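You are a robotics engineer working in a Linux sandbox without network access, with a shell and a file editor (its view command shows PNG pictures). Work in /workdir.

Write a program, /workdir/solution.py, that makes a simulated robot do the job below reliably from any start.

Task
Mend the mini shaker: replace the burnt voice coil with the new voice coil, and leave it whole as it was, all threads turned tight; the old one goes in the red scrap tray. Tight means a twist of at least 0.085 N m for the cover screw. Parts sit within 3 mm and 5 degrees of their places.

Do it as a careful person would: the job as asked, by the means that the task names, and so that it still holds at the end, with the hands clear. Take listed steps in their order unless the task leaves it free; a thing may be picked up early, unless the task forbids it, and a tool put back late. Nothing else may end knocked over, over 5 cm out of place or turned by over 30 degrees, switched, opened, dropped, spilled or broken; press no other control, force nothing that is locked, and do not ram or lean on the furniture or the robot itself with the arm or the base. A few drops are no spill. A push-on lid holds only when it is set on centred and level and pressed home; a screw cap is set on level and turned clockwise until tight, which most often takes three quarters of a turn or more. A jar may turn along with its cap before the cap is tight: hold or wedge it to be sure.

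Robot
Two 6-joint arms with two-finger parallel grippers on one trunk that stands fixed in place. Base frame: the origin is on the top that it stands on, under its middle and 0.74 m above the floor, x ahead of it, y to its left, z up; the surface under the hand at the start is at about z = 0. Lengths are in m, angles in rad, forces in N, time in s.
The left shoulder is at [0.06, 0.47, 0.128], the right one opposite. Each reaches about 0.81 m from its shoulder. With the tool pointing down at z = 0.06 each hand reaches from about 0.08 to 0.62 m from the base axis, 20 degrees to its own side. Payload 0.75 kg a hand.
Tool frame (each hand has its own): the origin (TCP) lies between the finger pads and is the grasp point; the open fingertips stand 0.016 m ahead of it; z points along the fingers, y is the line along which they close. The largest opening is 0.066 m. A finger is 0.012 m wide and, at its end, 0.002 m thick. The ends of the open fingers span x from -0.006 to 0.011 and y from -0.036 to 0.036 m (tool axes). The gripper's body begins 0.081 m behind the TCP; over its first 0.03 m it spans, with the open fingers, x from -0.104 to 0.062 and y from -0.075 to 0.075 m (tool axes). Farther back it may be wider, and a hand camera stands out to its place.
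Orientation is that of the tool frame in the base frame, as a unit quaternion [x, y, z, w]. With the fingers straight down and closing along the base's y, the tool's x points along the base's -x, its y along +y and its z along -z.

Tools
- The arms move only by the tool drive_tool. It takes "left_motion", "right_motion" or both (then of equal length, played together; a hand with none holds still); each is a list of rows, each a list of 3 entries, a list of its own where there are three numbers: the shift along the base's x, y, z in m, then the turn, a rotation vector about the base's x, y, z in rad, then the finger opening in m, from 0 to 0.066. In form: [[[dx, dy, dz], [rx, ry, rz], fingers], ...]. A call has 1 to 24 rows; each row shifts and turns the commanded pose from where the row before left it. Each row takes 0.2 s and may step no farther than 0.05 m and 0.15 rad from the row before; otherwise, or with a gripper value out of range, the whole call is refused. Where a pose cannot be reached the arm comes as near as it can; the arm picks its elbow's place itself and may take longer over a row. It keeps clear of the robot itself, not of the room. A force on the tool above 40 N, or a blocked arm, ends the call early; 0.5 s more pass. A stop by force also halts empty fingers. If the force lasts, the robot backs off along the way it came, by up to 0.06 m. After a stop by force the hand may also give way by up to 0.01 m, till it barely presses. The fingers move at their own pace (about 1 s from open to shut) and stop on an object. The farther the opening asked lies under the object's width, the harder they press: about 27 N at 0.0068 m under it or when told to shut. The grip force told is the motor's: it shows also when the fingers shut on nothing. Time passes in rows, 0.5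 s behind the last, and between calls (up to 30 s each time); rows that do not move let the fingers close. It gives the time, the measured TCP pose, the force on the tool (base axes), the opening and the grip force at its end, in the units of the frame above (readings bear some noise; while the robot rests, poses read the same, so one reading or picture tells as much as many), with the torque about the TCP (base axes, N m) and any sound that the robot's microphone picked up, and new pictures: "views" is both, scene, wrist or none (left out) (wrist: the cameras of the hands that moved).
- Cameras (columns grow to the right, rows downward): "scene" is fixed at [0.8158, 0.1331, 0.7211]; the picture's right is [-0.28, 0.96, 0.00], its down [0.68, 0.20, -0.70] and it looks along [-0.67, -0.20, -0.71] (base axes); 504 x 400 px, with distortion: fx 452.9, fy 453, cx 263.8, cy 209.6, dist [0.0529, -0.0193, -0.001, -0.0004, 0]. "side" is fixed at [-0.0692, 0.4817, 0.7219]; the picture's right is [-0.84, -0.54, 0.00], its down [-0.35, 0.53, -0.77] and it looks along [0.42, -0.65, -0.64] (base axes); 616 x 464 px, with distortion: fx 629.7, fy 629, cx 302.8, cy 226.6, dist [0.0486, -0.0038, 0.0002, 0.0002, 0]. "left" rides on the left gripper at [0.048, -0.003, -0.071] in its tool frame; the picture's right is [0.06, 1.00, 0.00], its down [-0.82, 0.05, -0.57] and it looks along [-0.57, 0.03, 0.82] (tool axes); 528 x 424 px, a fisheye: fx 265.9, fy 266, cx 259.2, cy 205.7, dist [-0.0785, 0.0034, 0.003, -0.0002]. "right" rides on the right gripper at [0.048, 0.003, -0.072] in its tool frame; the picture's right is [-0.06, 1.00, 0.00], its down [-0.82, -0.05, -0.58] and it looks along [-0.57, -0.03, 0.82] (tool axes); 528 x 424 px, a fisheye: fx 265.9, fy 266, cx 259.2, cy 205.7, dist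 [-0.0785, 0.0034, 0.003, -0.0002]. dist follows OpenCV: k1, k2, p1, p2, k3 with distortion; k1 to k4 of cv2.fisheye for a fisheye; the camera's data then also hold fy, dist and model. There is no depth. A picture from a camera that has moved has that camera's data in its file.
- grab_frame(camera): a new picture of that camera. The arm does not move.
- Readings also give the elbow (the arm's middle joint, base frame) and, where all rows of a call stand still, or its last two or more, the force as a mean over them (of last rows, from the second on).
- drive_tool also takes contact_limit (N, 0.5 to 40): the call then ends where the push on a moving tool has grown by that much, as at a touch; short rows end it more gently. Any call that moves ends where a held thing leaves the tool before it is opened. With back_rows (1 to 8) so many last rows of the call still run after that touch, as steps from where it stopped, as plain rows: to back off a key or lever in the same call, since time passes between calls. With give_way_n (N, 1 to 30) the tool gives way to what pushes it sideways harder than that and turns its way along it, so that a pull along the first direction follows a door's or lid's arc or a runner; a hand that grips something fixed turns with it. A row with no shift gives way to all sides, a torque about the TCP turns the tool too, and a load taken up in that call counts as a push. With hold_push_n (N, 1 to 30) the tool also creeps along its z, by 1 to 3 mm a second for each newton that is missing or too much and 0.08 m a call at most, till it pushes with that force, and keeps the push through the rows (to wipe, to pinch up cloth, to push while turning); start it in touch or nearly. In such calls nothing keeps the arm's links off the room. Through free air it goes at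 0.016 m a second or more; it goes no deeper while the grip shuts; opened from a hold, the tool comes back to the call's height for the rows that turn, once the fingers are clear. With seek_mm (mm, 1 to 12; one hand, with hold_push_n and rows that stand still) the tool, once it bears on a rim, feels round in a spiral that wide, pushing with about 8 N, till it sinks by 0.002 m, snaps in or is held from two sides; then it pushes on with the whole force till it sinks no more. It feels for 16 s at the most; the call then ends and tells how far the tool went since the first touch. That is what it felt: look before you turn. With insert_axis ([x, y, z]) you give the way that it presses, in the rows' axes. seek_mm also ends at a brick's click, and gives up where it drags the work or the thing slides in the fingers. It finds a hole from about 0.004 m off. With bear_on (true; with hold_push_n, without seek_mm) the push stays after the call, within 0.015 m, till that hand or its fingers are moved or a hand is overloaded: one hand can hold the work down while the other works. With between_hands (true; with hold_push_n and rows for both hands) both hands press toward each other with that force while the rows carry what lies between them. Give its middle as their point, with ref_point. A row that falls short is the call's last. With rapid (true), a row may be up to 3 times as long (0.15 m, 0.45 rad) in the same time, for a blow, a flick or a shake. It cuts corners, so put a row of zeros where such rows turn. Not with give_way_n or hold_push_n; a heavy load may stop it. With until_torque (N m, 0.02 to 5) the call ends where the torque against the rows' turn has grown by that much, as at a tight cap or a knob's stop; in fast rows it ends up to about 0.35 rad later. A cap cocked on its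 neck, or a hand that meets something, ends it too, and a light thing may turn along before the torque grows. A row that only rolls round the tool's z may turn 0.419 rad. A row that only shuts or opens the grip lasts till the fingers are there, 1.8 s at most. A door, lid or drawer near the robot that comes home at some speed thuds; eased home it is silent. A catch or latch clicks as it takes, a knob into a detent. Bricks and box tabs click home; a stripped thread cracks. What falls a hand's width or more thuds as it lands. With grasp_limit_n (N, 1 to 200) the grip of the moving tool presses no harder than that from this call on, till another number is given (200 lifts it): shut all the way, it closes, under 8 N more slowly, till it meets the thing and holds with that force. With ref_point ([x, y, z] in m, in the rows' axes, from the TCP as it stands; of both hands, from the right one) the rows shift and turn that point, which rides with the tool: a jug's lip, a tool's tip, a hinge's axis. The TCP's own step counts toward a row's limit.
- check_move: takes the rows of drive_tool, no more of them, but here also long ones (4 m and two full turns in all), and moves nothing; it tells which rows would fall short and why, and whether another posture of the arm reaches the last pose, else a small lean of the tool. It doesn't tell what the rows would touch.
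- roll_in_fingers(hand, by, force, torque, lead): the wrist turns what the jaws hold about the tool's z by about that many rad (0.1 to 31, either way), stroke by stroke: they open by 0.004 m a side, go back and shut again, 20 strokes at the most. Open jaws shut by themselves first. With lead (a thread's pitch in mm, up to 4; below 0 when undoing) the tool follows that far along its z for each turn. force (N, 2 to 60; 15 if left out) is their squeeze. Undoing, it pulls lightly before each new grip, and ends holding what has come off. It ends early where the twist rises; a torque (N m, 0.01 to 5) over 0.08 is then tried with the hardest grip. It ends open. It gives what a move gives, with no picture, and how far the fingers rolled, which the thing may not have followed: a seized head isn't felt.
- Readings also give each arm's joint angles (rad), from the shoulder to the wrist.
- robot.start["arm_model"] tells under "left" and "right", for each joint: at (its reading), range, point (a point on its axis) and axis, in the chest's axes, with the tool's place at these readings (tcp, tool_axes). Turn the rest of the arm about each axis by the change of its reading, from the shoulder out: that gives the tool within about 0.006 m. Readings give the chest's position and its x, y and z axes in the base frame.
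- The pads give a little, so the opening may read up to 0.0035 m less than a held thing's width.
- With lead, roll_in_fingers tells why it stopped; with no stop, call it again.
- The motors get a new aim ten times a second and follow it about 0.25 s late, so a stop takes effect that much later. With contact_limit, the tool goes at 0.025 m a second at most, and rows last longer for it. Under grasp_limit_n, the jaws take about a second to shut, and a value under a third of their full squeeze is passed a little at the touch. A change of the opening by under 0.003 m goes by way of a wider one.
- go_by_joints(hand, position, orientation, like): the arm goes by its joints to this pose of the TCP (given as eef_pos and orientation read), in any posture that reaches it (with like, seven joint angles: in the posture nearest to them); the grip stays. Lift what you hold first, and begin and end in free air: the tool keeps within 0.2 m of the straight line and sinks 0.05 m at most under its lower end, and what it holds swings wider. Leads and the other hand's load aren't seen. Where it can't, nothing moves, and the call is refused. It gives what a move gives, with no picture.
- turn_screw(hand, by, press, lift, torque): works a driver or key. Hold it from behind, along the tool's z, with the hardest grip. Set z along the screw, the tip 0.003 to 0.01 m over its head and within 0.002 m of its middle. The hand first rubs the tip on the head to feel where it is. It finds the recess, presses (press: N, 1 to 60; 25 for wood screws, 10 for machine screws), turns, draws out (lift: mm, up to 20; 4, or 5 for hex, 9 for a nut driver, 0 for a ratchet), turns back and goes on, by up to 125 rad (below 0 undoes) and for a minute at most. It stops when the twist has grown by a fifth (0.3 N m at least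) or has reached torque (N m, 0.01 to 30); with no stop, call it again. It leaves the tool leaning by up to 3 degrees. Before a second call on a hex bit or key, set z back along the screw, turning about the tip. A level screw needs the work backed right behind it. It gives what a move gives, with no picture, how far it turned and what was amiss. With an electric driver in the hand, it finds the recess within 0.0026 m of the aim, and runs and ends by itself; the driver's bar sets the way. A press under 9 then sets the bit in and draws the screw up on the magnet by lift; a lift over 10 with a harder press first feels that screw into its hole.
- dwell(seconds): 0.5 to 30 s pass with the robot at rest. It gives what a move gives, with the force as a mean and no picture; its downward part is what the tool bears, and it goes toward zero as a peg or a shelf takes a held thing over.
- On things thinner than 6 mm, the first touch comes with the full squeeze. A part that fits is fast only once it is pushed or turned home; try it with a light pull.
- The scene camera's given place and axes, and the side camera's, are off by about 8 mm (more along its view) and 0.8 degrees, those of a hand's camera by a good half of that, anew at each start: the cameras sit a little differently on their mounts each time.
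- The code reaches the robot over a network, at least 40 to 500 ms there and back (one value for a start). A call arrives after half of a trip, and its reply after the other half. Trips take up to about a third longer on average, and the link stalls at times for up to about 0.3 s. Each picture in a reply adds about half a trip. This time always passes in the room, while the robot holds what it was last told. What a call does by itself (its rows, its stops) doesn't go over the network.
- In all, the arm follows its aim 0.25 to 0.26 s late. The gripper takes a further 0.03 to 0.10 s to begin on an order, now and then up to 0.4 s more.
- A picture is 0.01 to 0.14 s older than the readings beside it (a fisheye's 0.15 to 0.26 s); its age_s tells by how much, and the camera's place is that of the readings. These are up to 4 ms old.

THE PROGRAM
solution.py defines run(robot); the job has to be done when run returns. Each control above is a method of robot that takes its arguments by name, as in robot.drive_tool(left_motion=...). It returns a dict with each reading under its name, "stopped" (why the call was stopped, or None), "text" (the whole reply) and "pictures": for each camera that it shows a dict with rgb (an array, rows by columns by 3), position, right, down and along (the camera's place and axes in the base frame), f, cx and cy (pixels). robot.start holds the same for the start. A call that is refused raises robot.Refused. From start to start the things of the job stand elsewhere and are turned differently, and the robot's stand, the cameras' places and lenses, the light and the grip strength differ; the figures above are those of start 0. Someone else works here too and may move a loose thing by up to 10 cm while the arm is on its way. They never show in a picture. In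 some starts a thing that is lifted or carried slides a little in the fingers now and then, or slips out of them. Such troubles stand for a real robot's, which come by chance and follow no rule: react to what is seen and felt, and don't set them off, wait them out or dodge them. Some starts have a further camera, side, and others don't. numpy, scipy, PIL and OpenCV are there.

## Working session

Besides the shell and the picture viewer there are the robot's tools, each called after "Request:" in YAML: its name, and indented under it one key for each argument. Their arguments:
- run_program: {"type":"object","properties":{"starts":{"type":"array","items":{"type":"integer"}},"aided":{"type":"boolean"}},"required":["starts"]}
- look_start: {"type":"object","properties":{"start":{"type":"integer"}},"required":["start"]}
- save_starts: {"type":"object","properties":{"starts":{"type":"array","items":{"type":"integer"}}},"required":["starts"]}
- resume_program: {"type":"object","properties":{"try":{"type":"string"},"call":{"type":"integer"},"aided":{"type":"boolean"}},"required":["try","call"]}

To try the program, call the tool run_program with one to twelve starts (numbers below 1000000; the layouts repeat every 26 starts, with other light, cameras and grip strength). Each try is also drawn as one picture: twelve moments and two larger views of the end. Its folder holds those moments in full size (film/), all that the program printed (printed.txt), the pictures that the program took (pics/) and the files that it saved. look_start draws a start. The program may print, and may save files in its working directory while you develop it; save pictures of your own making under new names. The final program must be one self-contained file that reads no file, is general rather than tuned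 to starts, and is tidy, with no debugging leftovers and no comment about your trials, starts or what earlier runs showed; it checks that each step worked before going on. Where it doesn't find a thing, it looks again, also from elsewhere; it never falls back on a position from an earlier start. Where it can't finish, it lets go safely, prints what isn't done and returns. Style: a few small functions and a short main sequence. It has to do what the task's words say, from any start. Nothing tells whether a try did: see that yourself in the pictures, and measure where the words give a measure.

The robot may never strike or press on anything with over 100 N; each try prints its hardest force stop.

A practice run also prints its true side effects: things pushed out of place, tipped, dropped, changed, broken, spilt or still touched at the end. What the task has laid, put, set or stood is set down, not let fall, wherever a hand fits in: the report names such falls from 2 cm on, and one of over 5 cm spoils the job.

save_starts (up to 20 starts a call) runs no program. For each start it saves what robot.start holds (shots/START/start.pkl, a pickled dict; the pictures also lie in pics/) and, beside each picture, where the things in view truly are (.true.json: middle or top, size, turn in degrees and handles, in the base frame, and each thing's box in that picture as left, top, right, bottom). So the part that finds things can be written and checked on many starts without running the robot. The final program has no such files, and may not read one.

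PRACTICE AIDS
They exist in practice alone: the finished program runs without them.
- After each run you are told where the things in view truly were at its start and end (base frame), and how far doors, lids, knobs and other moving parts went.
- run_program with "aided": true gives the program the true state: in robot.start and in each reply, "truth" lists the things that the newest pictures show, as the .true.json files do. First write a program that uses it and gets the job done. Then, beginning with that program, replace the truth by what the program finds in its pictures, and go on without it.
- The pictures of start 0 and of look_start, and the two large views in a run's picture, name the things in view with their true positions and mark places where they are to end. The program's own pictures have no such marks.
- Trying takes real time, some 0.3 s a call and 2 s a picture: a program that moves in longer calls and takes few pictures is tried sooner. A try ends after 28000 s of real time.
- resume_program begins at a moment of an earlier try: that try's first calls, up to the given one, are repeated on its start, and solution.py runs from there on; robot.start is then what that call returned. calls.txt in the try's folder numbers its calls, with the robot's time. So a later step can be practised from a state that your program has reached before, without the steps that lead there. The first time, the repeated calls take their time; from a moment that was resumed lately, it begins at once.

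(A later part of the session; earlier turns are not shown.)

```bash
cd /workdir && cat src/models.py src/hand.py
```

```text
# ---------------------------------------------------------------- the things of the job

WHITE, PALE, BLACK, VOID = (.85, .85, .85), (.45, .5, .45), (.19, .18, .19), (.05, .05, .05)
SLATE, NAVY, STEEL, GREY = (.3, .36, .43), (.11, .16, .18), (.78, .76, .74), (.48, .5, .5)
BRASS, DULL_BRASS, COPPER, DULL_COPPER = (.8, .63, .23), (.47, .34, .08), (.86, .58, .24), (.42, .22, .05)
BURNT, SOOT, RED = (.2, .15, .13), (.1, .08, .06), (.62, .26, .22)
ORANGE, DULL_ORANGE, WOOD, DULL_WOOD = (.75, .38, .15), (.5, .22, .07), (.88, .8, .58), (.6, .52, .33)
FOUND, SURE = 0.6, 0.7  # the share of a thing's edges that must show where it is expected, and anywhere else
SCREW_X, DOWEL_Y, HEAD_TOP, KEY_TIP, SIDES = 0.044, 0.041, 0.0805, 0.008, (1, -1)

# The shaker's parts are modelled where they sit in it: z from the bench up, x along the line of the screws.
BODY = [Slab(0, 0, 0.0601, 0.0601, 0, 0.0083, (BLACK, BLACK)),
        Drum(0, 0, 0.036, 0.008, 0.062, (SLATE, NAVY, VOID), 0.018),
        Drum(0, 0, 0.0362, 0.062, 0.067, (STEEL, NAVY, SOOT), 0.0307),
        Drum(0, 0, 0.0181, 0.008, 0.043, (VOID, VOID)), Drum(0, 0, 0.0108, 0.043, 0.058, (STEEL, VOID))]
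BODY += [Drum(s * SCREW_X, 0, 0.0085, 0.008, 0.067, (SLATE, NAVY, VOID), 0.003) for s in SIDES]
BODY += [Drum(s * SCREW_X, 0, 0.0031, 0.008, 0.06, (VOID, VOID)) for s in SIDES]
BODY += [Drum(0, s * DOWEL_Y, 0.007, 0.047, 0.067, (SLATE, NAVY)) for s in SIDES]
COVER = [Drum(0, 0, 0.0361, 0.067, 0.075, (WHITE, PALE, BLACK), 0.0113),
         Drum(0, 0, 0.018, 0.075, 0.091, (WHITE, WHITE, BLACK), 0.0113)]
COVER += [Drum(s * SCREW_X, 0, 0.00925, 0.067, 0.075, (WHITE, PALE)) for s in SIDES]
COVER += [Drum(0, s * DOWEL_Y, 0.0071, 0.067, 0.073, (WHITE, PALE)) for s in SIDES]
SCREW = [Drum(0, 0, 0.0048, 0.075, HEAD_TOP, (VOID, VOID)), Drum(0, 0, 0.003, 0.06, 0.075, (VOID, VOID))]
RING = [Drum(0, 0, 0.0291, 0.062, 0.0668, (BRASS, DULL_BRASS, DULL_BRASS), 0.0239),
        Drum(0, 0, 0.0101, 0.062, 0.0823, (BRASS, DULL_BRASS, SOOT), 0.0067)]
RING += [Slab(0.017, 0, 0.0075, 0.003, 0.062, 0.0665, (BRASS, DULL_BRASS), k * np.pi / 3) for k in range(6)]
TRAY = [Slab(0, 0, 0.069, 0.054, 0, 0.004, (RED, RED))]
TRAY += [Slab(s * 0.0675, 0, 0.0025, 0.055, 0, 0.03, (RED, RED)) for s in SIDES]
TRAY += [Slab(0, s * 0.0525, 0.07, 0.0025, 0, 0.03, (RED, RED)) for s in SIDES]
KEY = [Bar(0.1008, (0.036, 0.008, 0.0092), 0.0056, ORANGE), Drum(0, 0, 0.0069, 0.073, 0.097, (ORANGE, DULL_ORANGE)),
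       Drum(0, 0, 0.0027, KEY_TIP, 0.09, (VOID, VOID))]
HOLDER = [Drum(0, 0, 0.012, 0.008, 0.04, (WOOD, DULL_WOOD, SOOT), 0.0034), Drum(0, 0, 0.0035, 0.008, 0.02, (SOOT, SOOT)),
          Backdrop(0, 0, 0.035, 0, 0.008, (GREY, GREY))]


def coil_shape(light, dull, stem):
    return [Drum(0, 0, 0.0162, 0.045, 0.058, (light, dull)), Drum(0, 0, 0.0145, 0.043, 0.05, (dull, dull)),
            Drum(0, 0, 0.0145, 0.05, 0.0625, (light, light)), Drum(0, 0, 0.0059, 0.0625, 0.1035, (light, stem))]


def warm(least, most):
    """A test for the strong colours between two hues, where 0 is red and 1 is yellow."""
    def test(rgb):
        red, green, blue = np.moveaxis(rgb, -1, 0)
        hue = (green - blue) / np.maximum(red - blue, 1e-3)
        return (hue > least) & (hue < most) & (red - blue > 0.25 * (red + blue + 0.1))
    return test


def dark(rgb):
    return (rgb.max(-1) < 0.45) & (rgb[..., 0] < rgb[..., 1] + 0.1)


def white(rgb):
    return (rgb.min(-1) > 0.62) & (rgb[..., 1] < 1.07 * np.maximum(rgb[..., 0], rgb[..., 2]))


class Placed:
    """A frame that rides on its carrier: a hand, a thing, or (None) the bench."""

    def __init__(self, local=None, carrier=None):
        self.local, self.carrier = local, carrier

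    @property
    def at(self):
        if self.local is None or self.carrier is None:
            return self.local
        return None if self.carrier.at is None else self.carrier.at @ self.local

    def on(self, carrier):
        """Its frame within that of the carrier, if it rides on that; else None."""
        if self is carrier:
            return np.eye(4)
        if self.carrier is carrier:
            return self.local
        below = self.carrier.on(carrier) if isinstance(self.carrier, Placed) else None
        return None if below is None else below @ self.local

    def set(self, frame, carrier=None):
        local = frame if carrier is None else inv(carrier.at) @ frame
        self.local, self.carrier = pose(local[:3, 3], rot(rotvec(local))), carrier


class Thing(Placed):
    """foot and top are heights in its model; it looks the same after a turn by period (0: after any turn).

    The fingers take it at the height pinch, where it is width wide. It meets its seat at gate above its place there.
    """

    def __init__(self, name, solids, colour, foot, top, period=0.0, pinch=0.0, width=0.0, gate=0.0):
        super().__init__()
        self.name, self.solids, self.fallen, self.colour, self.period = name, solids, solids, colour, period
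        self.foot, self.top, self.middle = foot, top, (foot + top) / 2
        self.pinch, self.width, self.opening, self.gate = pinch, width, width + 0.018, gate
        self.skin = np.vstack([solid.edges(UP, 0.004)[0] for solid in solids])
        self.radius = np.hypot(*self.skin[:, :2].T).max()
        self.stances = [upright(-UP * foot, yaw) for yaw in np.arange(0, period - 0.01, np.pi / 12)] or [pose(-UP * foot)]

    def point(self, height=None):
        """The point of its axis at that height, or its middle."""
        return apply(self.at, UP * (self.middle if height is None else height))

    @property
    def tilt(self):
        return np.arccos(np.clip(self.at[2, 2], -1, 1))


def voice_coil(name, light, dull, colour):
    coil = Thing(name, coil_shape(light, dull, dull), colour, 0.043, 0.103, pinch=0.085, width=0.0107, gate=0.0165)
    coil.fallen = coil_shape(light, dull, light)
    lying = pose(UP * 0.0123, rot([0, 1.795, 0])) @ pose(-UP * 0.0735)
    coil.stances += [upright((0, 0, 0), yaw) @ lying for yaw in np.arange(24) * np.pi / 12]
    return coil


def patches(view, colour):
    """The convex outlines of the picture's patches of a colour, singly and in close groups."""
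    mask, hulls = colour(cv2.blur(view.rgb, (3, 3))) & ~view.hidden, {}
    for spread in (1, 7):
        labels = ndimage.label(ndimage.binary_dilation(mask, iterations=spread))[0] * mask
        for label, pixels in ndimage.value_indices(labels, ignore_value=0).items():
            hull = cv2.convexHull(np.float32(pixels[::-1]).T.copy())
            if cv2.contourArea(hull) > 60:
                hulls[hull.tobytes()] = hull
    return hulls.values()


def guesses(view, thing):
    """Poses in which the thing, standing on the bench, would just cover a patch of its colour; the best first."""
    skin = np.vstack([solid.edges(UP, 0.006)[0] for solid in thing.solids if thing.colour(np.array(solid.tones[0]))])
    found = []

    def middle(hull):
        moments = cv2.moments(hull)
        return view.on_level(np.array([moments["m10"], moments["m01"]]) / max(moments["m00"], 1), skin[:, 2].mean() - thing.foot)

    for patch in patches(view, thing.colour):
        for stance in thing.stances:
            frame = pose(middle(patch) * [1, 1, 0]) @ stance
            for _ in range(3):
                drawn = cv2.convexHull(np.float32(view.project(apply(frame, skin))))
                frame = pose(middle(patch) - middle(drawn)) @ frame
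            common = cv2.intersectConvexConvex(patch, drawn)[0]
            found.append((common / (cv2.contourArea(patch) + cv2.contourArea(drawn) - common), frame))
    return [frame for overlap, frame in sorted(found, key=lambda entry: -entry[0]) if overlap > 0.55]


# ---------------------------------------------------------------- one hand

WIDE = 0.066
FIRM, STRETCH = 0.565, 0.602  # how far the wrist is taken from the shoulder for fine work, and at most
STRAIGHT = 0.3  # a wrist that is bent less than this can't be steered
FINGER = np.array([[.03, .05, -.028], [.01718, .0212, -.0285], [.00853, .00033, .01647], [-.00131, -.00008, .01544],
                   [-.02719, .00722, -.05456]])  # a shut finger's outline as the camera sees it, in the tool frame
GIRTH = np.array([[-.0165, -.002, .009, .003], [.028, -.018, .018, .022], [.055, -.028, .03, .05], [.058, -.028, .07, .075],
                  [.079, -.028, .07, .075], [.081, -.104, .07, .075]])  # behind the TCP: least x, most x, a finger's thickness
PAD = np.array([0.003, 0.0, 0.009])  # the point between the pads that is put on a thing
TIPS = np.array([0.0033, 0.0, 0.016])
SHOULDER, ROLL = np.eye(6)[[1, 5]]
PLAY = np.array([0.001, 0.0115, 0.006, 0.0, 0.0, 0.0])  # half the joints' dead bands


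class Trouble(Exception):
    pass


class Hand:
    """An arm with its camera. Poses are true ones: the readings, corrected by what the camera has seen."""

    def __init__(self, robot, side):
        self.robot, self.side = robot, side
        self.chain = Chain(robot.start, side)
        self.offsets, self.fix = np.zeros(6), np.eye(4)
        self.wrist = apply(inv(self.chain.tool), self.chain.points[4])
        self.sag, self.play, self.grip = np.zeros(6), PLAY, WIDE
        self.read(robot.start)
        self.command = self.chain.forward(self.q)
        self.mount = self.told_mount = inv(self.command) @ View(robot.start["pictures"][side]).told
        self.mounts = []  # what each picture says of the mount, until the hand is calibrated

    def read(self, reply):
        self.width = reply[self.side + "_gripper_width"]
        self.q = np.array(reply[self.side + "_joint angles"])[self.chain.used]
        tool, jacobian = self.chain.jacobian(self.q)
        self.twist = -tool[:3, 2] @ reply[self.side + "_wrist_torque"]  # against a clockwise turn
        miss = np.array(reply[self.side + "_eef_pos"]) - tool[:3, 3]
        self.q += jacobian[:3].T @ np.linalg.solve(jacobian[:3] @ jacobian[:3].T + 0.1 * np.eye(3), miss)
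        return reply

    @property
    def at(self):
        return self.fix @ self.chain.forward(self.q + self.offsets)

    @property
    def slack(self):
        """How far each joint's command is ahead of the joint, its sag aside."""
        return self.chain.inverse(self.command, self.q) - self.q - self.sag

    def heading(self, point):
        return np.arctan2(*(np.asarray(point) - self.chain.shoulder)[1::-1])

    def outward(self, point):
        """The axis about which the fingers swing away from the shoulder there."""
        return rot(UP * self.heading(point)) @ [0, -1, 0]

    def distance(self, point):
        return np.hypot(*(np.asarray(point) - self.chain.shoulder)[:2])

    def joints_for(self, target, seed=None, stretch=STRETCH):
        """The joint readings at which the tool is truly at target, or None if it can't get there."""
        target = inv(self.fix) @ target
        if np.linalg.norm(apply(target, self.wrist) - self.chain.shoulder) > stretch:
            return None
        if seed is None:
            seed = np.array([self.heading(target[:3, 3]) * self.chain.axes[0, 2], 0.3, 1.1, 0.0, 1.6, 0.0])
        q = self.chain.inverse(target, seed + self.offsets)
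        if np.abs(gap(target, self.chain.forward(q))).max() > 1e-5 or q[4] < STRAIGHT:
            return None
        q = wrap(q - self.offsets)
        return q if (q > self.chain.limits[:, 0] + 0.04).all() and (q < self.chain.limits[:, 1] - 0.04).all() else None

    def reaches(self, *targets, stretch=STRETCH):
        return all(self.joints_for(target, stretch=stretch) is not None for target in targets)

    def leaning(self, target, pivot=None, stretch=STRETCH):
        """Target, leant outward about pivot as little as the arm needs to get there; None if that is too much."""
        pivot = target[:3, 3] if pivot is None else pivot
        leant = (turned(target, pivot, self.outward(pivot) * lean) for lean in np.arange(0, 0.8, 0.025))
        return next((frame for frame in leant if self.reaches(raised(frame, 0.004), frame, stretch=stretch)), None)

    def jump(self, q):
        """Goes by the joints, which also makes the commanded pose a known one."""
        target = self.chain.forward(q)
        self.read(self.robot.go_by_joints(hand=self.side, position=target[:3, 3].tolist(), like=np.insert(q, 2, 0.0).tolist(),
                                          orientation=Rotation.from_matrix(target[:3, :3]).as_quat().tolist()))
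        self.command = target

    def drive(self, steps, grip=None, **options):
        self.grip = self.grip if grip is None else grip
        rows = [[step[:3].tolist(), step[3:].tolist(), float(self.grip)] for step in steps]
        reply = self.read(self.robot.drive_tool(**{self.side + "_motion": rows}, **options))
        if reply["stopped"] or "out of reach" in reply["text"]:
            self.command = self.chain.forward(self.q + self.sag)
            raise Trouble(f"the {self.side} hand was {reply['stopped'] or 'at the end of its reach'}")
        for step in steps:
            self.command = nudge(self.command, step)

    def send(self, aims, grip=None, **options):
        """Commands the joints along aims."""
        frames = [self.command] + [self.chain.forward(q + self.sag) for q in aims]
        self.drive([gap(after, before) for before, after in zip(frames, frames[1:])], grip, **options)

    def roll(self, angle, **options):
        """Rolls the tool round the middle of the fingertips, which the wrist keeps in its place."""
        aims, count = [self.q + self.slack], int(np.ceil(abs(angle) / 0.41))
        place = apply(self.chain.forward(aims[0]), TIPS)
        for _ in range(count):
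            q = aims[-1] + ROLL * self.chain.handed * angle / count
            tool, points, axes = self.chain.links(q)
            tips = apply(tool, TIPS)
            q[3:5] += np.linalg.lstsq(np.cross(axes, tips - points)[3:5].T, place - tips, rcond=None)[0]
            aims.append(q)
        self.send(aims[1:], rapid=True, **options)

    def open_to(self, grip):
        self.drive([np.zeros(6)], grip)
        return self.width

    def move(self, target, stride=0.03, grip=None, free=True, wiggle=True):
        """A straight move, with each joint's dead band taken up first. Through free air, it learns the joints' sag."""
        goal = None if target is None else self.joints_for(target)
        if goal is None:
            raise Trouble(f"a place is out of the {self.side} hand's reach")
        begin, roll = self.at, ROLL * (goal - self.q)
        whole = gap(self.fix @ self.chain.forward(goal - roll + self.offsets), begin)
        count = int(1 + max(np.linalg.norm(whole[:3]) / stride, (np.linalg.norm(whole[3:]) + abs(roll[5])) / 0.11))
        path, aims, slack = [self.q], [], self.slack
        for k in range(1, count + 1):
            q = self.joints_for(nudge(begin, whole * k / count), path[-1] - roll * (k - 1) / count)
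            path.append(path[-1] + (goal - path[-1]) / (count + 1 - k) if q is None else q + roll * k / count)
            change = path[-1] - path[-2]
            slack = np.where(np.abs(change) > 0.0006 / count, np.sign(change) * self.play, np.clip(slack, -self.play, self.play))
            aims += [path[0] + slack] * (k == 1) + [path[-1] + slack]
        aims += [aims[-1] + 0.03 * ROLL, aims[-1]] * wiggle
        for first in range(0, len(aims), 24):
            self.send(aims[first:first + 24], grip)
        if free:
            self.learn(self.q - path[0], slack)

    def learn(self, change, slack):
        """Puts the dead bands right after a move: a long one shifts them, a short one only the edge that it met."""
        moved = (np.sign(change) == np.sign(slack)) & (np.abs(change) > 0.003)
        side = np.sign(np.where(moved, slack, self.slack))
        error = self.slack - np.where(moved, slack, np.clip(self.slack, -self.play, self.play))
        if np.abs(change[1:3]).max() > 0.1:
            self.sag = self.sag + error
        else:
            self.sag, self.play = self.sag + error / 2, np.clip(self.play + side * error / 2, 0, 2 * PLAY)

    def relax(self, grip=None):
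        self.send([self.q], grip)

    def trim(self, target):
        """Takes out a small sideways miss with the wrist alone, whose joints have next to no dead band."""
        weight = np.array([1, 1, 0.1, 0.02, 0.02, 0.02])
        jacobian = self.chain.jacobian(self.q + self.offsets)[1][:, 3:] * weight[:, None]
        aim = self.q + np.r_[0, 0, 0, np.linalg.lstsq(jacobian, gap(target, self.at) * weight, rcond=None)[0]]
        self.send([aim, aim + 0.03 * ROLL, aim])
        self.sag[3:] += self.slack[3:]

    def settle(self, target, aside=0.0004, height=0.001, tries=7):
        for _ in range(tries):
            miss = gap(target, self.at)
            if abs(miss[2]) > height or np.hypot(*miss[:2]) > 0.003 or np.linalg.norm(miss[3:]) > 0.02:
                self.move(target, 0.01)
            elif np.hypot(*miss[:2]) > aside or np.abs(self.slack).max() > 0.005:
                self.trim(target)
            else:
                break

    def arched(self, target, height):
        """Target, raised by the shoulder joint alone."""
        point = target[:3, 3]
        return turned(target, self.chain.shoulder, self.outward(point) * height / self.distance(point))

    def lower(self, target, give=0.0035):
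        """Sinks towards target in short steps, till it trails by give or is well past.

        The first steps are made by the shoulder joint alone, which keeps the line best.
        """
        left = lambda: self.at[2, 3] - target[2, 3]
        begin, lever = self.q, self.chain.jacobian(self.q)[1][2, 1]
        top = height = left()
        while height > -0.003 and left() - height < give:
            height = min(height, left()) - 0.002
            if top - left() < 0.006:
                aim = begin + SHOULDER * ((height - top) / lever - np.sign(lever) * self.play)
                self.send([aim, aim + 0.03 * ROLL, aim])
            else:
                self.move(raised(target, height), free=False)

    def fingers(self, opening=None):
        """The two fingers' outlines in the tool frame."""
        half = FINGER + [0, (self.width if opening is None else opening) / 2, 0]
        return [half * [1, sign, 1] for sign in (-1, 1)]

    def look(self):
        view = View(self.robot.grab_frame(camera=self.side)["pictures"][self.side])
        self.q = self.chain.inverse(view.told @ inv(self.told_mount), self.q)
        if self.mounts is not None:
            self.mounts.append(self.find_mount(view))
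            self.mount = max(self.mounts, key=lambda found: found[1])[0]
        return self.mask(view)

    def mask(self, view):
        """Gives the picture its true pose, and marks what the fingers hide."""
        view.frame = self.at @ self.mount
        cover = np.zeros(view.hidden.shape, np.uint8)
        for finger, edge in zip(self.fingers(), (-99, 999)):
            line = np.vstack([np.linspace(a, b, 8) for a, b in zip(finger, finger[1:])])
            line = view.pixels(apply(inv(self.mount), line))
            corners = np.vstack([line, [line[-1, 0], 999], [edge, 999], [edge, line[0, 1]]])
            cv2.fillPoly(cover, [np.round(corners).astype(np.int32)], 1)
        view.hidden |= ndimage.binary_dilation(cover, iterations=2)
        return view

    def find_mount(self, view):
        """Where the camera truly sits on the hand, from the open fingers' edges; and the share of them found."""
        runs = [(1, 0.15, 0.92, 14), (2, 0.18, 0.82, 10), (3, 0.04, 0.7, 18)]
        points, along = [], []
        for finger, sign in zip(self.fingers(), (-1, 1)):
            for k, begin, end, count in runs:
                points.append(finger[k] + np.linspace(begin, end, count)[:, None] * (finger[k + 1] - finger[k]))
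                along.append(np.tile(sign * unit(finger[k + 1] - finger[k]), (count, 1)))
        points, along, step = np.vstack(points), np.vstack(along), np.zeros(6)
        seen = lambda step, points: view.pixels(apply(inv(nudge(self.told_mount, step)), points))
        for reach in (32, 20, 12, 6, 3, 2):
            pixels = seen(step, points)
            normals = unit(seen(step, points + 1e-4 * along) - pixels)[:, ::-1] * [1, -1]
            offset, strength = find_edges(view, pixels, normals, np.full((len(points), 3), -0.4), reach)
            misfit = lambda step: np.r_[(((seen(step, points) - pixels) * normals).sum(1) - offset) * (strength > 0.4),
                                        step / np.repeat([0.004, 0.005], 3) * 0.15]
            result = least_squares(misfit, step, loss="cauchy", f_scale=max(0.4, reach / 5), x_scale=1e-3)
            step = result.x
        return nudge(self.told_mount, step), np.mean((strength > 0.4) & (np.abs(result.fun[:-6]) < 0.7))

    def calibrate(self, sightings, anchor):
        """Finds the joints' offsets from sightings (joint readings, pose in the camera's axes) of one level thing.

        With an anchor, the hand's poses are then reckoned so that the thing stands there. Gives the thing's pose.
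        """
        middle, sightings = pose(UP * 0.06), [(q, self.mount @ seen) for q, seen in sightings]
        spot = lambda values: upright([values[6], values[7], 0], values[8])

        def misfit(values):
            misses = [gap(self.chain.forward(q + values[:6]) @ seen @ middle, spot(values) @ middle) for q, seen in sightings]
            return np.r_[(misses / np.repeat([0.0007, 0.006], 3)).ravel(), values[:6] / 0.03]

        first = self.chain.forward(sightings[0][0]) @ sightings[0][1]
        values = least_squares(misfit, np.r_[self.offsets, first[:2, 3], yaw_of(first)], loss="soft_l1", x_scale=0.01).x
        self.offsets = values[:6]
        self.fix = np.eye(4) if anchor is None else anchor @ inv(spot(values))
        return self.fix @ spot(values)
```

```bash
cd /workdir && cat src/bench.py src/screws.py src/main.py
```

```text
# ---------------------------------------------------------------- finding things and getting about

ROUGH = np.array([0.012, 0.012, 0.012, 0.06, 0.06, 0.15])  # how far off a pose may be before a picture is fitted
FRESH = np.array([0.005, 0.005, 0.005, 0.02, 0.02, 0.08])
CLOSE = np.array([0.0015, 0.0015, 0.0007, 0.003, 0.003, 0.02])
SLID = np.array([0.004, 0.0007, 0.003, 0.02, 0.06, 0.03])  # likewise, in the fingers and in the tool's axes
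SLANTED = np.array([0.005, 0.005, 0.005, 0.12, 0.12, 0.12])  # likewise, for a thing that doesn't stand upright
OVER = 0.14  # at this height an empty hand passes over everything
BACK = 0.45  # beyond this, the bench is left alone
LOOKOUTS = [(0.2, 0.4), (0.2, 0.13), (0.29, 0.1), (0.37, 0.13), (0.36, 0.34)]  # for the left hand; the first is also its rest
GROUND = np.moveaxis(np.mgrid[0.05:0.6:0.005, -0.6:0.6:0.005, 0:1][..., 0], 0, -1)
POST = np.vstack([Drum(0, 0, 0.09, low, low + 0.02, None).edges(UP, 0.01)[0] for low in np.arange(4) * 0.04])


def vantage(hand, point, distance, swing=0.0, pitch=0.0):
    """A tool pose from which the hand's camera has the point in plain view."""
    back = hand.mount[:3, 3] + max(distance, OVER + 0.073 - point[2]) * np.array([-0.26, 0, 0.966])
    return hand.leaning(hanging(point, hand.heading(point) + swing, pitch) @ pose(-back), point)


def lookout(hand, x, y):
    return hanging([x, y * np.sign(hand.chain.shoulder[1]), 0.25])


def bare_mat(view):
    """For each cell of GROUND: 1 if it shows as bare mat, -1 if as something else, 0 if not at all."""
    pixels = view.project(GROUND)
    shade = view.sample(pixels, cv2.blur(view.rgb, (4, 4))) / MAT
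    plain = (shade.max(-1) < 1.13 * shade.min(-1)) & (shade[..., 1] > np.maximum(0.97 * shade.mean(-1), 0.45))
    return np.where(plain, 1, -1) * (view.shows(pixels) & (view.sample(pixels, view.glare.astype(np.float32)) < 0.5))


class Bench:
    """The two hands, and what they have seen of the things."""

    def __init__(self, robot):
        self.right, self.left = self.hands = [Hand(robot, side) for side in ("right", "left")]
        self.shaker = Thing("shaker", BODY, dark, 0.0, 0.076, np.pi)
        self.cover = Thing("cover", COVER, white, 0.067, 0.091, np.pi, pinch=0.0855, width=0.0355, gate=0.0153)
        self.ring = Thing("flexure ring", RING, warm(0.62, 0.95), 0.062, 0.0823, np.pi / 3, 0.077, 0.0181, gate=0.041)
        self.old_coil = voice_coil("burnt coil", BURNT, SOOT, dark)
        self.new_coil = voice_coil("new coil", COPPER, DULL_COPPER, warm(0.15, 0.9))
        self.tray = Thing("scrap tray", TRAY, warm(-0.3, 0.2), 0.0, 0.03, np.pi)
        self.key = Thing("hex key", KEY, warm(0.2, 0.6), 0.0, 0.11, np.pi, pinch=0.1005, width=0.0148, gate=0.032)
        self.key.stances += [raised(stance, HEAD_TOP - 0.004 - KEY_TIP) for stance in self.key.stances]
        self.holder = Thing("key's holder", HOLDER, None, 0.0, 0.04)
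        self.screws = [Thing("cover screw", SCREW, dark, 0.06, HEAD_TOP) for _ in SIDES]
        for part in (self.cover, self.ring, self.old_coil):
            part.local, part.carrier = np.eye(4), self.shaker
        for screw, side in zip(self.screws, SIDES):
            screw.local, screw.carrier = pose([side * SCREW_X, 0, 0]), self.cover
        self.holder.local, self.holder.carrier = np.eye(4), self.key
        self.things = [self.shaker, self.cover, self.ring, self.old_coil, self.new_coil, self.tray, self.key,
                       self.holder] + self.screws
        self.fixtures = np.vstack([GROUND.reshape(-1, 3) - 0.002 * UP, POST * [0.7, 0.7, 1]]
                                  + [POST + hand.chain.shoulder * [1, 1, 0] for hand in self.hands])
        self.busy, self.bare = None, None

    def fit(self, view, thing, frame, spread, axes=np.eye(3)):
        """The thing's pose near frame as the picture has it, and the share of its edges that show there."""
        camera, solids, riders, others = inv(view.frame), thing.fallen if frame[2, 2] < 0.5 else thing.solids, [], []
        for other in self.things:
            if other is self.cover and other.carrier is thing:
                solids = solids + other.solids
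            elif other.on(thing) is not None:
                riders += [(other.solids, other.on(thing))] * (other is not thing)
            elif other.at is not None:
                others.append((other.solids, camera @ other.at))
        slanted = frame[2, 2] < 0.9 and thing.carrier is None
        centre = inv(frame) @ pose(apply(frame, UP * thing.middle), axes)
        fitted, share = fit_pose(view, solids, camera @ frame, np.maximum(spread, SLANTED * slanted), centre, riders, others)
        frame = view.frame @ fitted
        sight, sunk = apply(frame, UP * thing.middle) - view.frame[:3, 3], -apply(frame, thing.skin)[:, 2].min()
        return pose(sight / sight[2] * sunk) @ frame if slanted and sunk > 0 else frame, share

    def track(self, view, thing, spread=FRESH, axes=np.eye(3), sunk=0.0):
        """Whether the thing shows about where it was, or sunk by so much; if so, its pose is put right."""
        frame, share = self.fit(view, thing, raised(thing.at, -sunk), spread, axes)
        if share > FOUND:
            thing.set(frame, thing.carrier)
        return share > FOUND

    def spot(self, view, thing, spread=FRESH):
        """Whether the thing shows anywhere in the picture; if so, its pose is put right."""
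        frames = [frame for frame in guesses(view, thing) if self.plausible(view, thing, frame)]
        frame, share = max((self.fit(view, thing, frame, spread) for frame in frames[:6]), key=lambda fit: fit[1], default=(None, 0))
        if share > FOUND / 2:
            frame, share = self.fit(view, thing, frame, spread)
        if share > SURE:
            if thing.period and thing.at is not None:
                frame = frame @ upright((0, 0, 0), thing.period * round((yaw_of(thing.at) - yaw_of(frame)) / thing.period))
            thing.set(frame)
        return share > SURE

    def plausible(self, view, thing, frame):
        """Whether the thing, at frame, would be on the working part of the bench and in plain view."""
        point, others = apply(frame, UP * thing.middle), [(other.solids, inv(view.frame) @ other.at) for other in self.around(thing)]
        return 0.03 < point[0] < 0.52 and abs(point[1]) < 0.6 and min(hand.distance(point) for hand in self.hands) > 0.14 \
            and unit(view.frame[:3, 3] - point)[2] > 0.6 and view.shows(view.project(apply(frame, thing.skin))).mean() > 0.75 \
            and trace(others, unit(apply(inv(view.frame), [point])))[0][0] > np.linalg.norm(view.frame[:3, 3] - point)

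    def around(self, carrier):
        """The things of known place that neither are the carrier nor ride on it."""
        return [thing for thing in self.things if thing.at is not None and thing.on(carrier) is None]

    def held(self, hand):
        return next((thing for thing in self.things if thing.carrier is hand), None)

    def clear(self, tool, opening, taken):
        """Whether a gripper at that pose keeps off everything but the thing that it takes.

        Its body also has to keep well over whatever lies on the mat, the more so towards the bench's back.
        """
        litter = GROUND[~self.bare]
        litter = np.vstack([litter + 0.012 * UP, litter + np.outer(np.maximum(litter[:, 0] - BACK, 0.03), UP)])
        points = np.vstack([apply(thing.at, thing.skin) for thing in self.around(taken)] + [self.fixtures])
        x, y, z = np.vstack([apply(inv(tool), points), (far := apply(inv(tool), litter))[far[:, 2] < -0.055]]).T
        least, most, thick = (np.interp(-z, GIRTH[:, 0], column) for column in GIRTH.T[1:])
        beyond = np.abs(y) - opening / 2
        return not np.any((z < 0.018) & (z > -0.15) & (x > least - 0.003) & (x < most + 0.003) & (beyond < thick + 0.003)
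                          & ((beyond > -0.012) | (z < -0.05)))

    def go(self, hand, target, grip=None):
        """Takes the hand to target, over whatever stands in the way and with the other hand at rest."""
        if self.busy not in (None, hand):
            self.rest(self.busy)
        self.busy = hand
        if target is None:
            raise Trouble(f"a place is out of the {hand.side} hand's reach")
        step = gap(target, hand.at)
        if np.hypot(*step[:2]) > 0.012 or np.linalg.norm(step[3:]) > 0.2:
            height = self.headroom(hand, target)
            for frame, opening in ((hand.at, None), (target, grip)):
                if frame[2, 3] < height - 0.003:
                    hand.move(hand.leaning(raised(frame, height - frame[2, 3])), grip=opening, wiggle=False)
        hand.move(target, grip=grip)

    def rest(self, hand):
        self.busy = hand
        self.go(hand, lookout(hand, *LOOKOUTS[0]))
        self.busy = None

    def headroom(self, hand, target):
        """How high the tool has to pass on its way to target."""
        held = self.held(hand)
        if held is None:
            return OVER
        way, top = np.linspace(hand.at[:2, 3], target[:2, 3], 20), 0.04
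        for thing in self.around(hand):
            if np.linalg.norm(way - thing.point()[:2], axis=1).min() < thing.radius + 0.1 + 0.15 * abs(target[2, 0]):
                top = max(top, thing.point(thing.top)[2])
        return top + 0.02 + max(hand.at[2, 3] - apply(held.at, held.skin)[:, 2].min(), 0.017)

    def views(self, hands):
        """Pictures from each lookout of these hands in turn."""
        for hand in hands:
            for place in LOOKOUTS:
                self.go(hand, lookout(hand, *place), WIDE)
                yield hand.look()

    def nearest(self, thing):
        """The empty hands, the one nearest to the thing first."""
        hands = [hand for hand in self.hands if not self.held(hand)]
        return hands if thing.at is None else sorted(hands, key=lambda hand: hand.distance(thing.point()))

    def inspect(self, thing, hand):
        """A close picture that shows the thing where it was, or near there; None if there is none."""
        for swing in (0.0, 0.9, -0.9, 0.0):
            self.go(hand, vantage(hand, thing.point(thing.top), 0.12 + thing.radius / 2, swing), WIDE)
            view = hand.look()
            if self.track(view, thing):
                return view
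            self.spot(view, thing)
        return None

    def find(self, thing, hand=None):
        """Gives a good picture of the thing, seeking it over the bench if it isn't where it was."""
        lookouts = self.views(self.nearest(thing))
        while thing.at is None or not (close := self.inspect(thing, hand or self.nearest(thing)[0])):
            if not any(self.spot(view, thing) for view in lookouts):
                raise Trouble(f"the {thing.name} can't be found")
        return close

    def survey(self):
        """Looks over the whole bench, for the loose things and for bare mat."""
        votes, missing = 0, [self.key, self.tray, self.new_coil]
        for view in self.views(self.hands):
            votes += bare_mat(view)
            missing = [thing for thing in missing if not self.spot(view, thing)]
        self.bare = (votes > 0) & (GROUND[..., 0] < BACK)

    def wake(self):
        """Finds the shaker, and each hand's own errors from pictures of it."""
        for hand in self.hands:
            hand.jump(hand.joints_for(lookout(hand, *LOOKOUTS[0])))
        if not any(self.spot(view, self.shaker, ROUGH) for view in self.views(self.hands)):
            raise Trouble("the shaker can't be found")
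        anchor = None
        for hand in self.nearest(self.shaker):
            anchor = self.calibrate(hand, anchor)

    def calibrate(self, hand, anchor):
        sightings = []
        for stand in [(0.25, 0, 0), (0.26, 0, 0.5), (0.19, 1.2, 0), (0.19, -1.2, 0), (0.16, 0, 0)] * 2:
            self.go(hand, vantage(hand, self.shaker.point(0.07), *stand), WIDE)
            view = hand.look()
            if (sightings and self.track(view, self.shaker, 2 * FRESH)) or self.spot(view, self.shaker, ROUGH):
                sightings.append((hand.q, inv(view.frame) @ self.shaker.at))
                self.shaker.set(hand.calibrate(sightings, anchor))
            if len(sightings) == 5:
                hand.mounts = None
                return self.shaker.at
        raise Trouble(f"the {hand.side} hand's camera can't make out the shaker")


# ---------------------------------------------------------------- the screws

STROKE, STROKES, ASTRIDE, DOWN = 5.4, 16, 0.018, 0.001
ALONG = np.array([0.0003, 0.0003, 0.003, 0.001, 0.001, 0.001])  # how far off a screw's pose may be
SWEEP, PRESS, TIGHT = 0.8, 0.0015, 0.15


def rise(screw):
    return screw.local[2, 3]


def astride(hand, screw, yaw):
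    """The tool's pose with the fingertips beside the screw's head."""
    tips = screw.point(0.0777 - rise(screw) / 2)
    return hand.leaning(hanging(tips, yaw) @ pose(-TIPS), tips)


def approach(bench, screw):
    hand = bench.nearest(screw)[0]
    bench.find(bench.shaker, hand)
    bench.go(hand, astride(hand, screw, hand.heading(screw.point())) @ pose(-0.015 * UP), ASTRIDE)
    hand.relax()
    return hand


def face(hand, swing):
    """Rolls the open fingers till they are turned by swing from the arm's heading."""
    angle = wrap(yaw_of(hand.at) - hand.heading(hand.at[:3, 3])) - swing
    if abs(angle) > 0.01:
        hand.roll(angle, until_torque=0.25)


def gauge(bench, hand, screw):
    """How far the screw stands out, as seen from over the middle of the shaker."""
    outward = np.arctan2(*(screw.point() - bench.shaker.point())[1::-1])
    face(hand, np.clip(wrap(outward - hand.heading(screw.point())), -STROKE / 2, STROKE / 2))
    view = hand.look()
    if not bench.track(view, bench.shaker, np.array([1, 1, 0.2, 0.2, 0.2, 1]) * FRESH):
        raise Trouble("the shaker has been moved")
    fits = [bench.fit(view, screw, raised(screw.at, height - rise(screw)), ALONG) for height in (0.001, 0.003, 0.005)]
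    frame, share = max(fits, key=lambda fit: fit[1])
    if share < FOUND:
        raise Trouble("a cover screw isn't in its hole")
    screw.local[2, 3] = (inv(bench.cover.at) @ frame)[2, 3]
    return rise(screw)


def stroke(hand, screw, angle):
    """Turns the screw with the fingertips."""
    face(hand, angle / 2)
    hand.settle(astride(hand, screw, hand.heading(screw.point()) + angle / 2), 0.0008, 0.0012 + max(rise(screw), 0) / 3)
    if 0.006 < hand.open_to(0.0) < 0.011:
        hand.roll(angle)
    if not 0.006 < hand.width < 0.011:
        raise Trouble("the fingers have lost a cover screw")
    hand.open_to(ASTRIDE)


def spin(bench, screw, angle, near_end, spare):
    """Strokes the screw round till its height has been near the end for so many spare strokes."""
    hand = approach(bench, screw)
    for _ in range(STROKES):
        spare -= near_end(gauge(bench, hand, screw))
        stroke(hand, screw, angle)
        if not spare:
            return hand.move(raised(hand.at, HOVER), 0.01)
    raise Trouble("a cover screw doesn't follow the fingers")


def undo(bench, screw):
    spin(bench, screw, -STROKE, lambda height: height > 0.005, 3)


def run_in(bench, screw):
    """Runs the screw down to its seat, where the fingers may roll off its head."""
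    try:
        spin(bench, screw, STROKE, lambda height: height < DOWN, 2)
    except Trouble:
        if rise(screw) > DOWN:
            raise
        recover(bench)


def over_head(hand, hold, screw, swing):
    """The tool's pose, with the key at hold in it, that has the key upright and its tip on the screw's head."""
    head = screw.point(HEAD_TOP)
    tool = pose(head - UP * KEY_TIP) @ inv(hold)
    return turned(tool, head, UP * (hand.heading(head) + swing - yaw_of(tool)))


def take_key(bench):
    """Takes the key, pitched so that its tip is in the camera's view and both screws are within reach."""
    key = bench.key
    bench.find(key)
    hand = bench.nearest(key)[0]
    yaw = lambda: hand.heading(key.point()) + wrap(yaw_of(key.at) - hand.heading(key.point()), np.pi)
    for stretch, pitch in [(stretch, pitch) for stretch in (FIRM, STRETCH) for pitch in np.arange(0.45, 0.8, 0.05)]:
        hold = inv(gripping(key, key.at, yaw(), pitch)) @ key.at
        if hand.reaches(*(raised(over_head(hand, hold, screw, SWEEP), 0.006) for screw in bench.screws), stretch=stretch):
            bench.holder.set(bench.holder.at)
            return pick(bench, hand, key, lambda: gripping(key, key.at, yaw(), pitch))
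    raise Trouble("the screws are out of the key's reach")


def swing_key(hand, aim, miss, aside):
    """Swings the key clockwise with its tip lightly on the head. Gives where it ended, and whether the screw is tight."""
    offset, twists = aside - PRESS * UP, [0.0, 0.0]
    for swing in np.linspace(SWEEP, -SWEEP, 21):
        hand.move(aim(swing, offset), free=False)
        twists.append(hand.twist)
        offset[:2] -= 0.5 * (miss() - aside)[:2]
        offset[2] = np.clip(miss()[2] - 0.001, -0.0045, offset[2])
        if np.mean(twists[-3:]) > TIGHT or np.hypot(*miss()[:2]) > 0.004:
            break
    return swing, np.mean(twists[-3:]) > TIGHT and np.hypot(*miss()[:2]) < 0.003


def tighten(bench, screw):
    """Swings the key on the screw's head, afresh each time, till it has dropped in and the twist is there."""
    if bench.key.carrier and apply(bench.key.local, UP * bench.key.pinch)[2] > PAD[2] + 0.006:
        return_key(bench)
    if bench.key.carrier is None:
        take_key(bench)
    key, hand = bench.key, bench.key.carrier
    aim = lambda swing, offset: pose(offset) @ over_head(hand, key.local, screw, swing)
    miss = lambda: key.point(KEY_TIP) - screw.point(HEAD_TOP)
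    hover(bench, hand, bench.shaker, lambda: aim(-SWEEP, 0.02 * UP))
    for aside in SPIRAL:
        for swing in np.linspace(-SWEEP, SWEEP, 11):
            hand.move(aim(swing, 0.006 * UP))
        check_aim(bench, hand, bench.shaker, CLOSE)
        hand.settle(aim(SWEEP, aside / 2 + 0.002 * UP), 0.0005, 0.001)
        swing, tight = swing_key(hand, aim, miss, aside / 2)
        hand.move(aim(swing + 0.1, miss()[2] * UP), free=False)
        hand.move(aim(swing + 0.1, 0.008 * UP), 0.004, free=False)
        if tight:
            return
    raise Trouble("the key won't take hold in a cover screw")


def return_key(bench):
    key, place = bench.key, Placed(np.eye(4), bench.holder)
    if key.carrier is None and not sits(bench, bench.find(key), key, place):
        take_key(bench)
    if key.carrier:
        put(bench, key, place)


# ---------------------------------------------------------------- the job

TRIES = 8


def attempt(robot, bench, step, *things):
    """Tries a step till it has worked. Gives whether it has."""
    for tries in range(TRIES):
        try:
            if tries and bench.busy:
                recover(bench)
            step(bench, *things)
            return True
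        except (Trouble, robot.Refused) as trouble:
            print(f"Trouble: {trouble}.")
    return False


def withdraw(bench):
    if bench.key.carrier:
        return_key(bench)
    if bench.busy:
        recover(bench)
        bench.rest(bench.busy)


def run(robot):
    bench = Bench(robot)
    first, second = bench.screws
    steps = [("finding the shaker", Bench.wake),
             ("looking over the bench", Bench.survey),
             ("undoing the first screw", undo, first),
             ("undoing the second screw", undo, second),
             ("taking the cover off", take_off, bench.cover),
             ("taking the flexure ring out", take_off, bench.ring),
             ("scrapping the burnt coil", bring, bench.old_coil, bench.tray, 0.004 - bench.old_coil.foot),
             ("fitting the new coil", bring, bench.new_coil, bench.shaker),
             ("fitting the flexure ring", bring, bench.ring, bench.shaker),
             ("fitting the cover", bring, bench.cover, bench.shaker),
             ("running the first screw in", run_in, first),
             ("running the second screw in", run_in, second),
             ("tightening the first screw", tighten, first),
             ("tightening the second screw", tighten, second),
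             ("putting the key back", return_key)]
    while steps and attempt(robot, bench, *steps[0][1:]):
        steps.pop(0)
    attempt(robot, bench, withdraw)
    print("Not done: " + ", ".join(step[0] for step in steps) + "." if steps else "The shaker is mended.")
```

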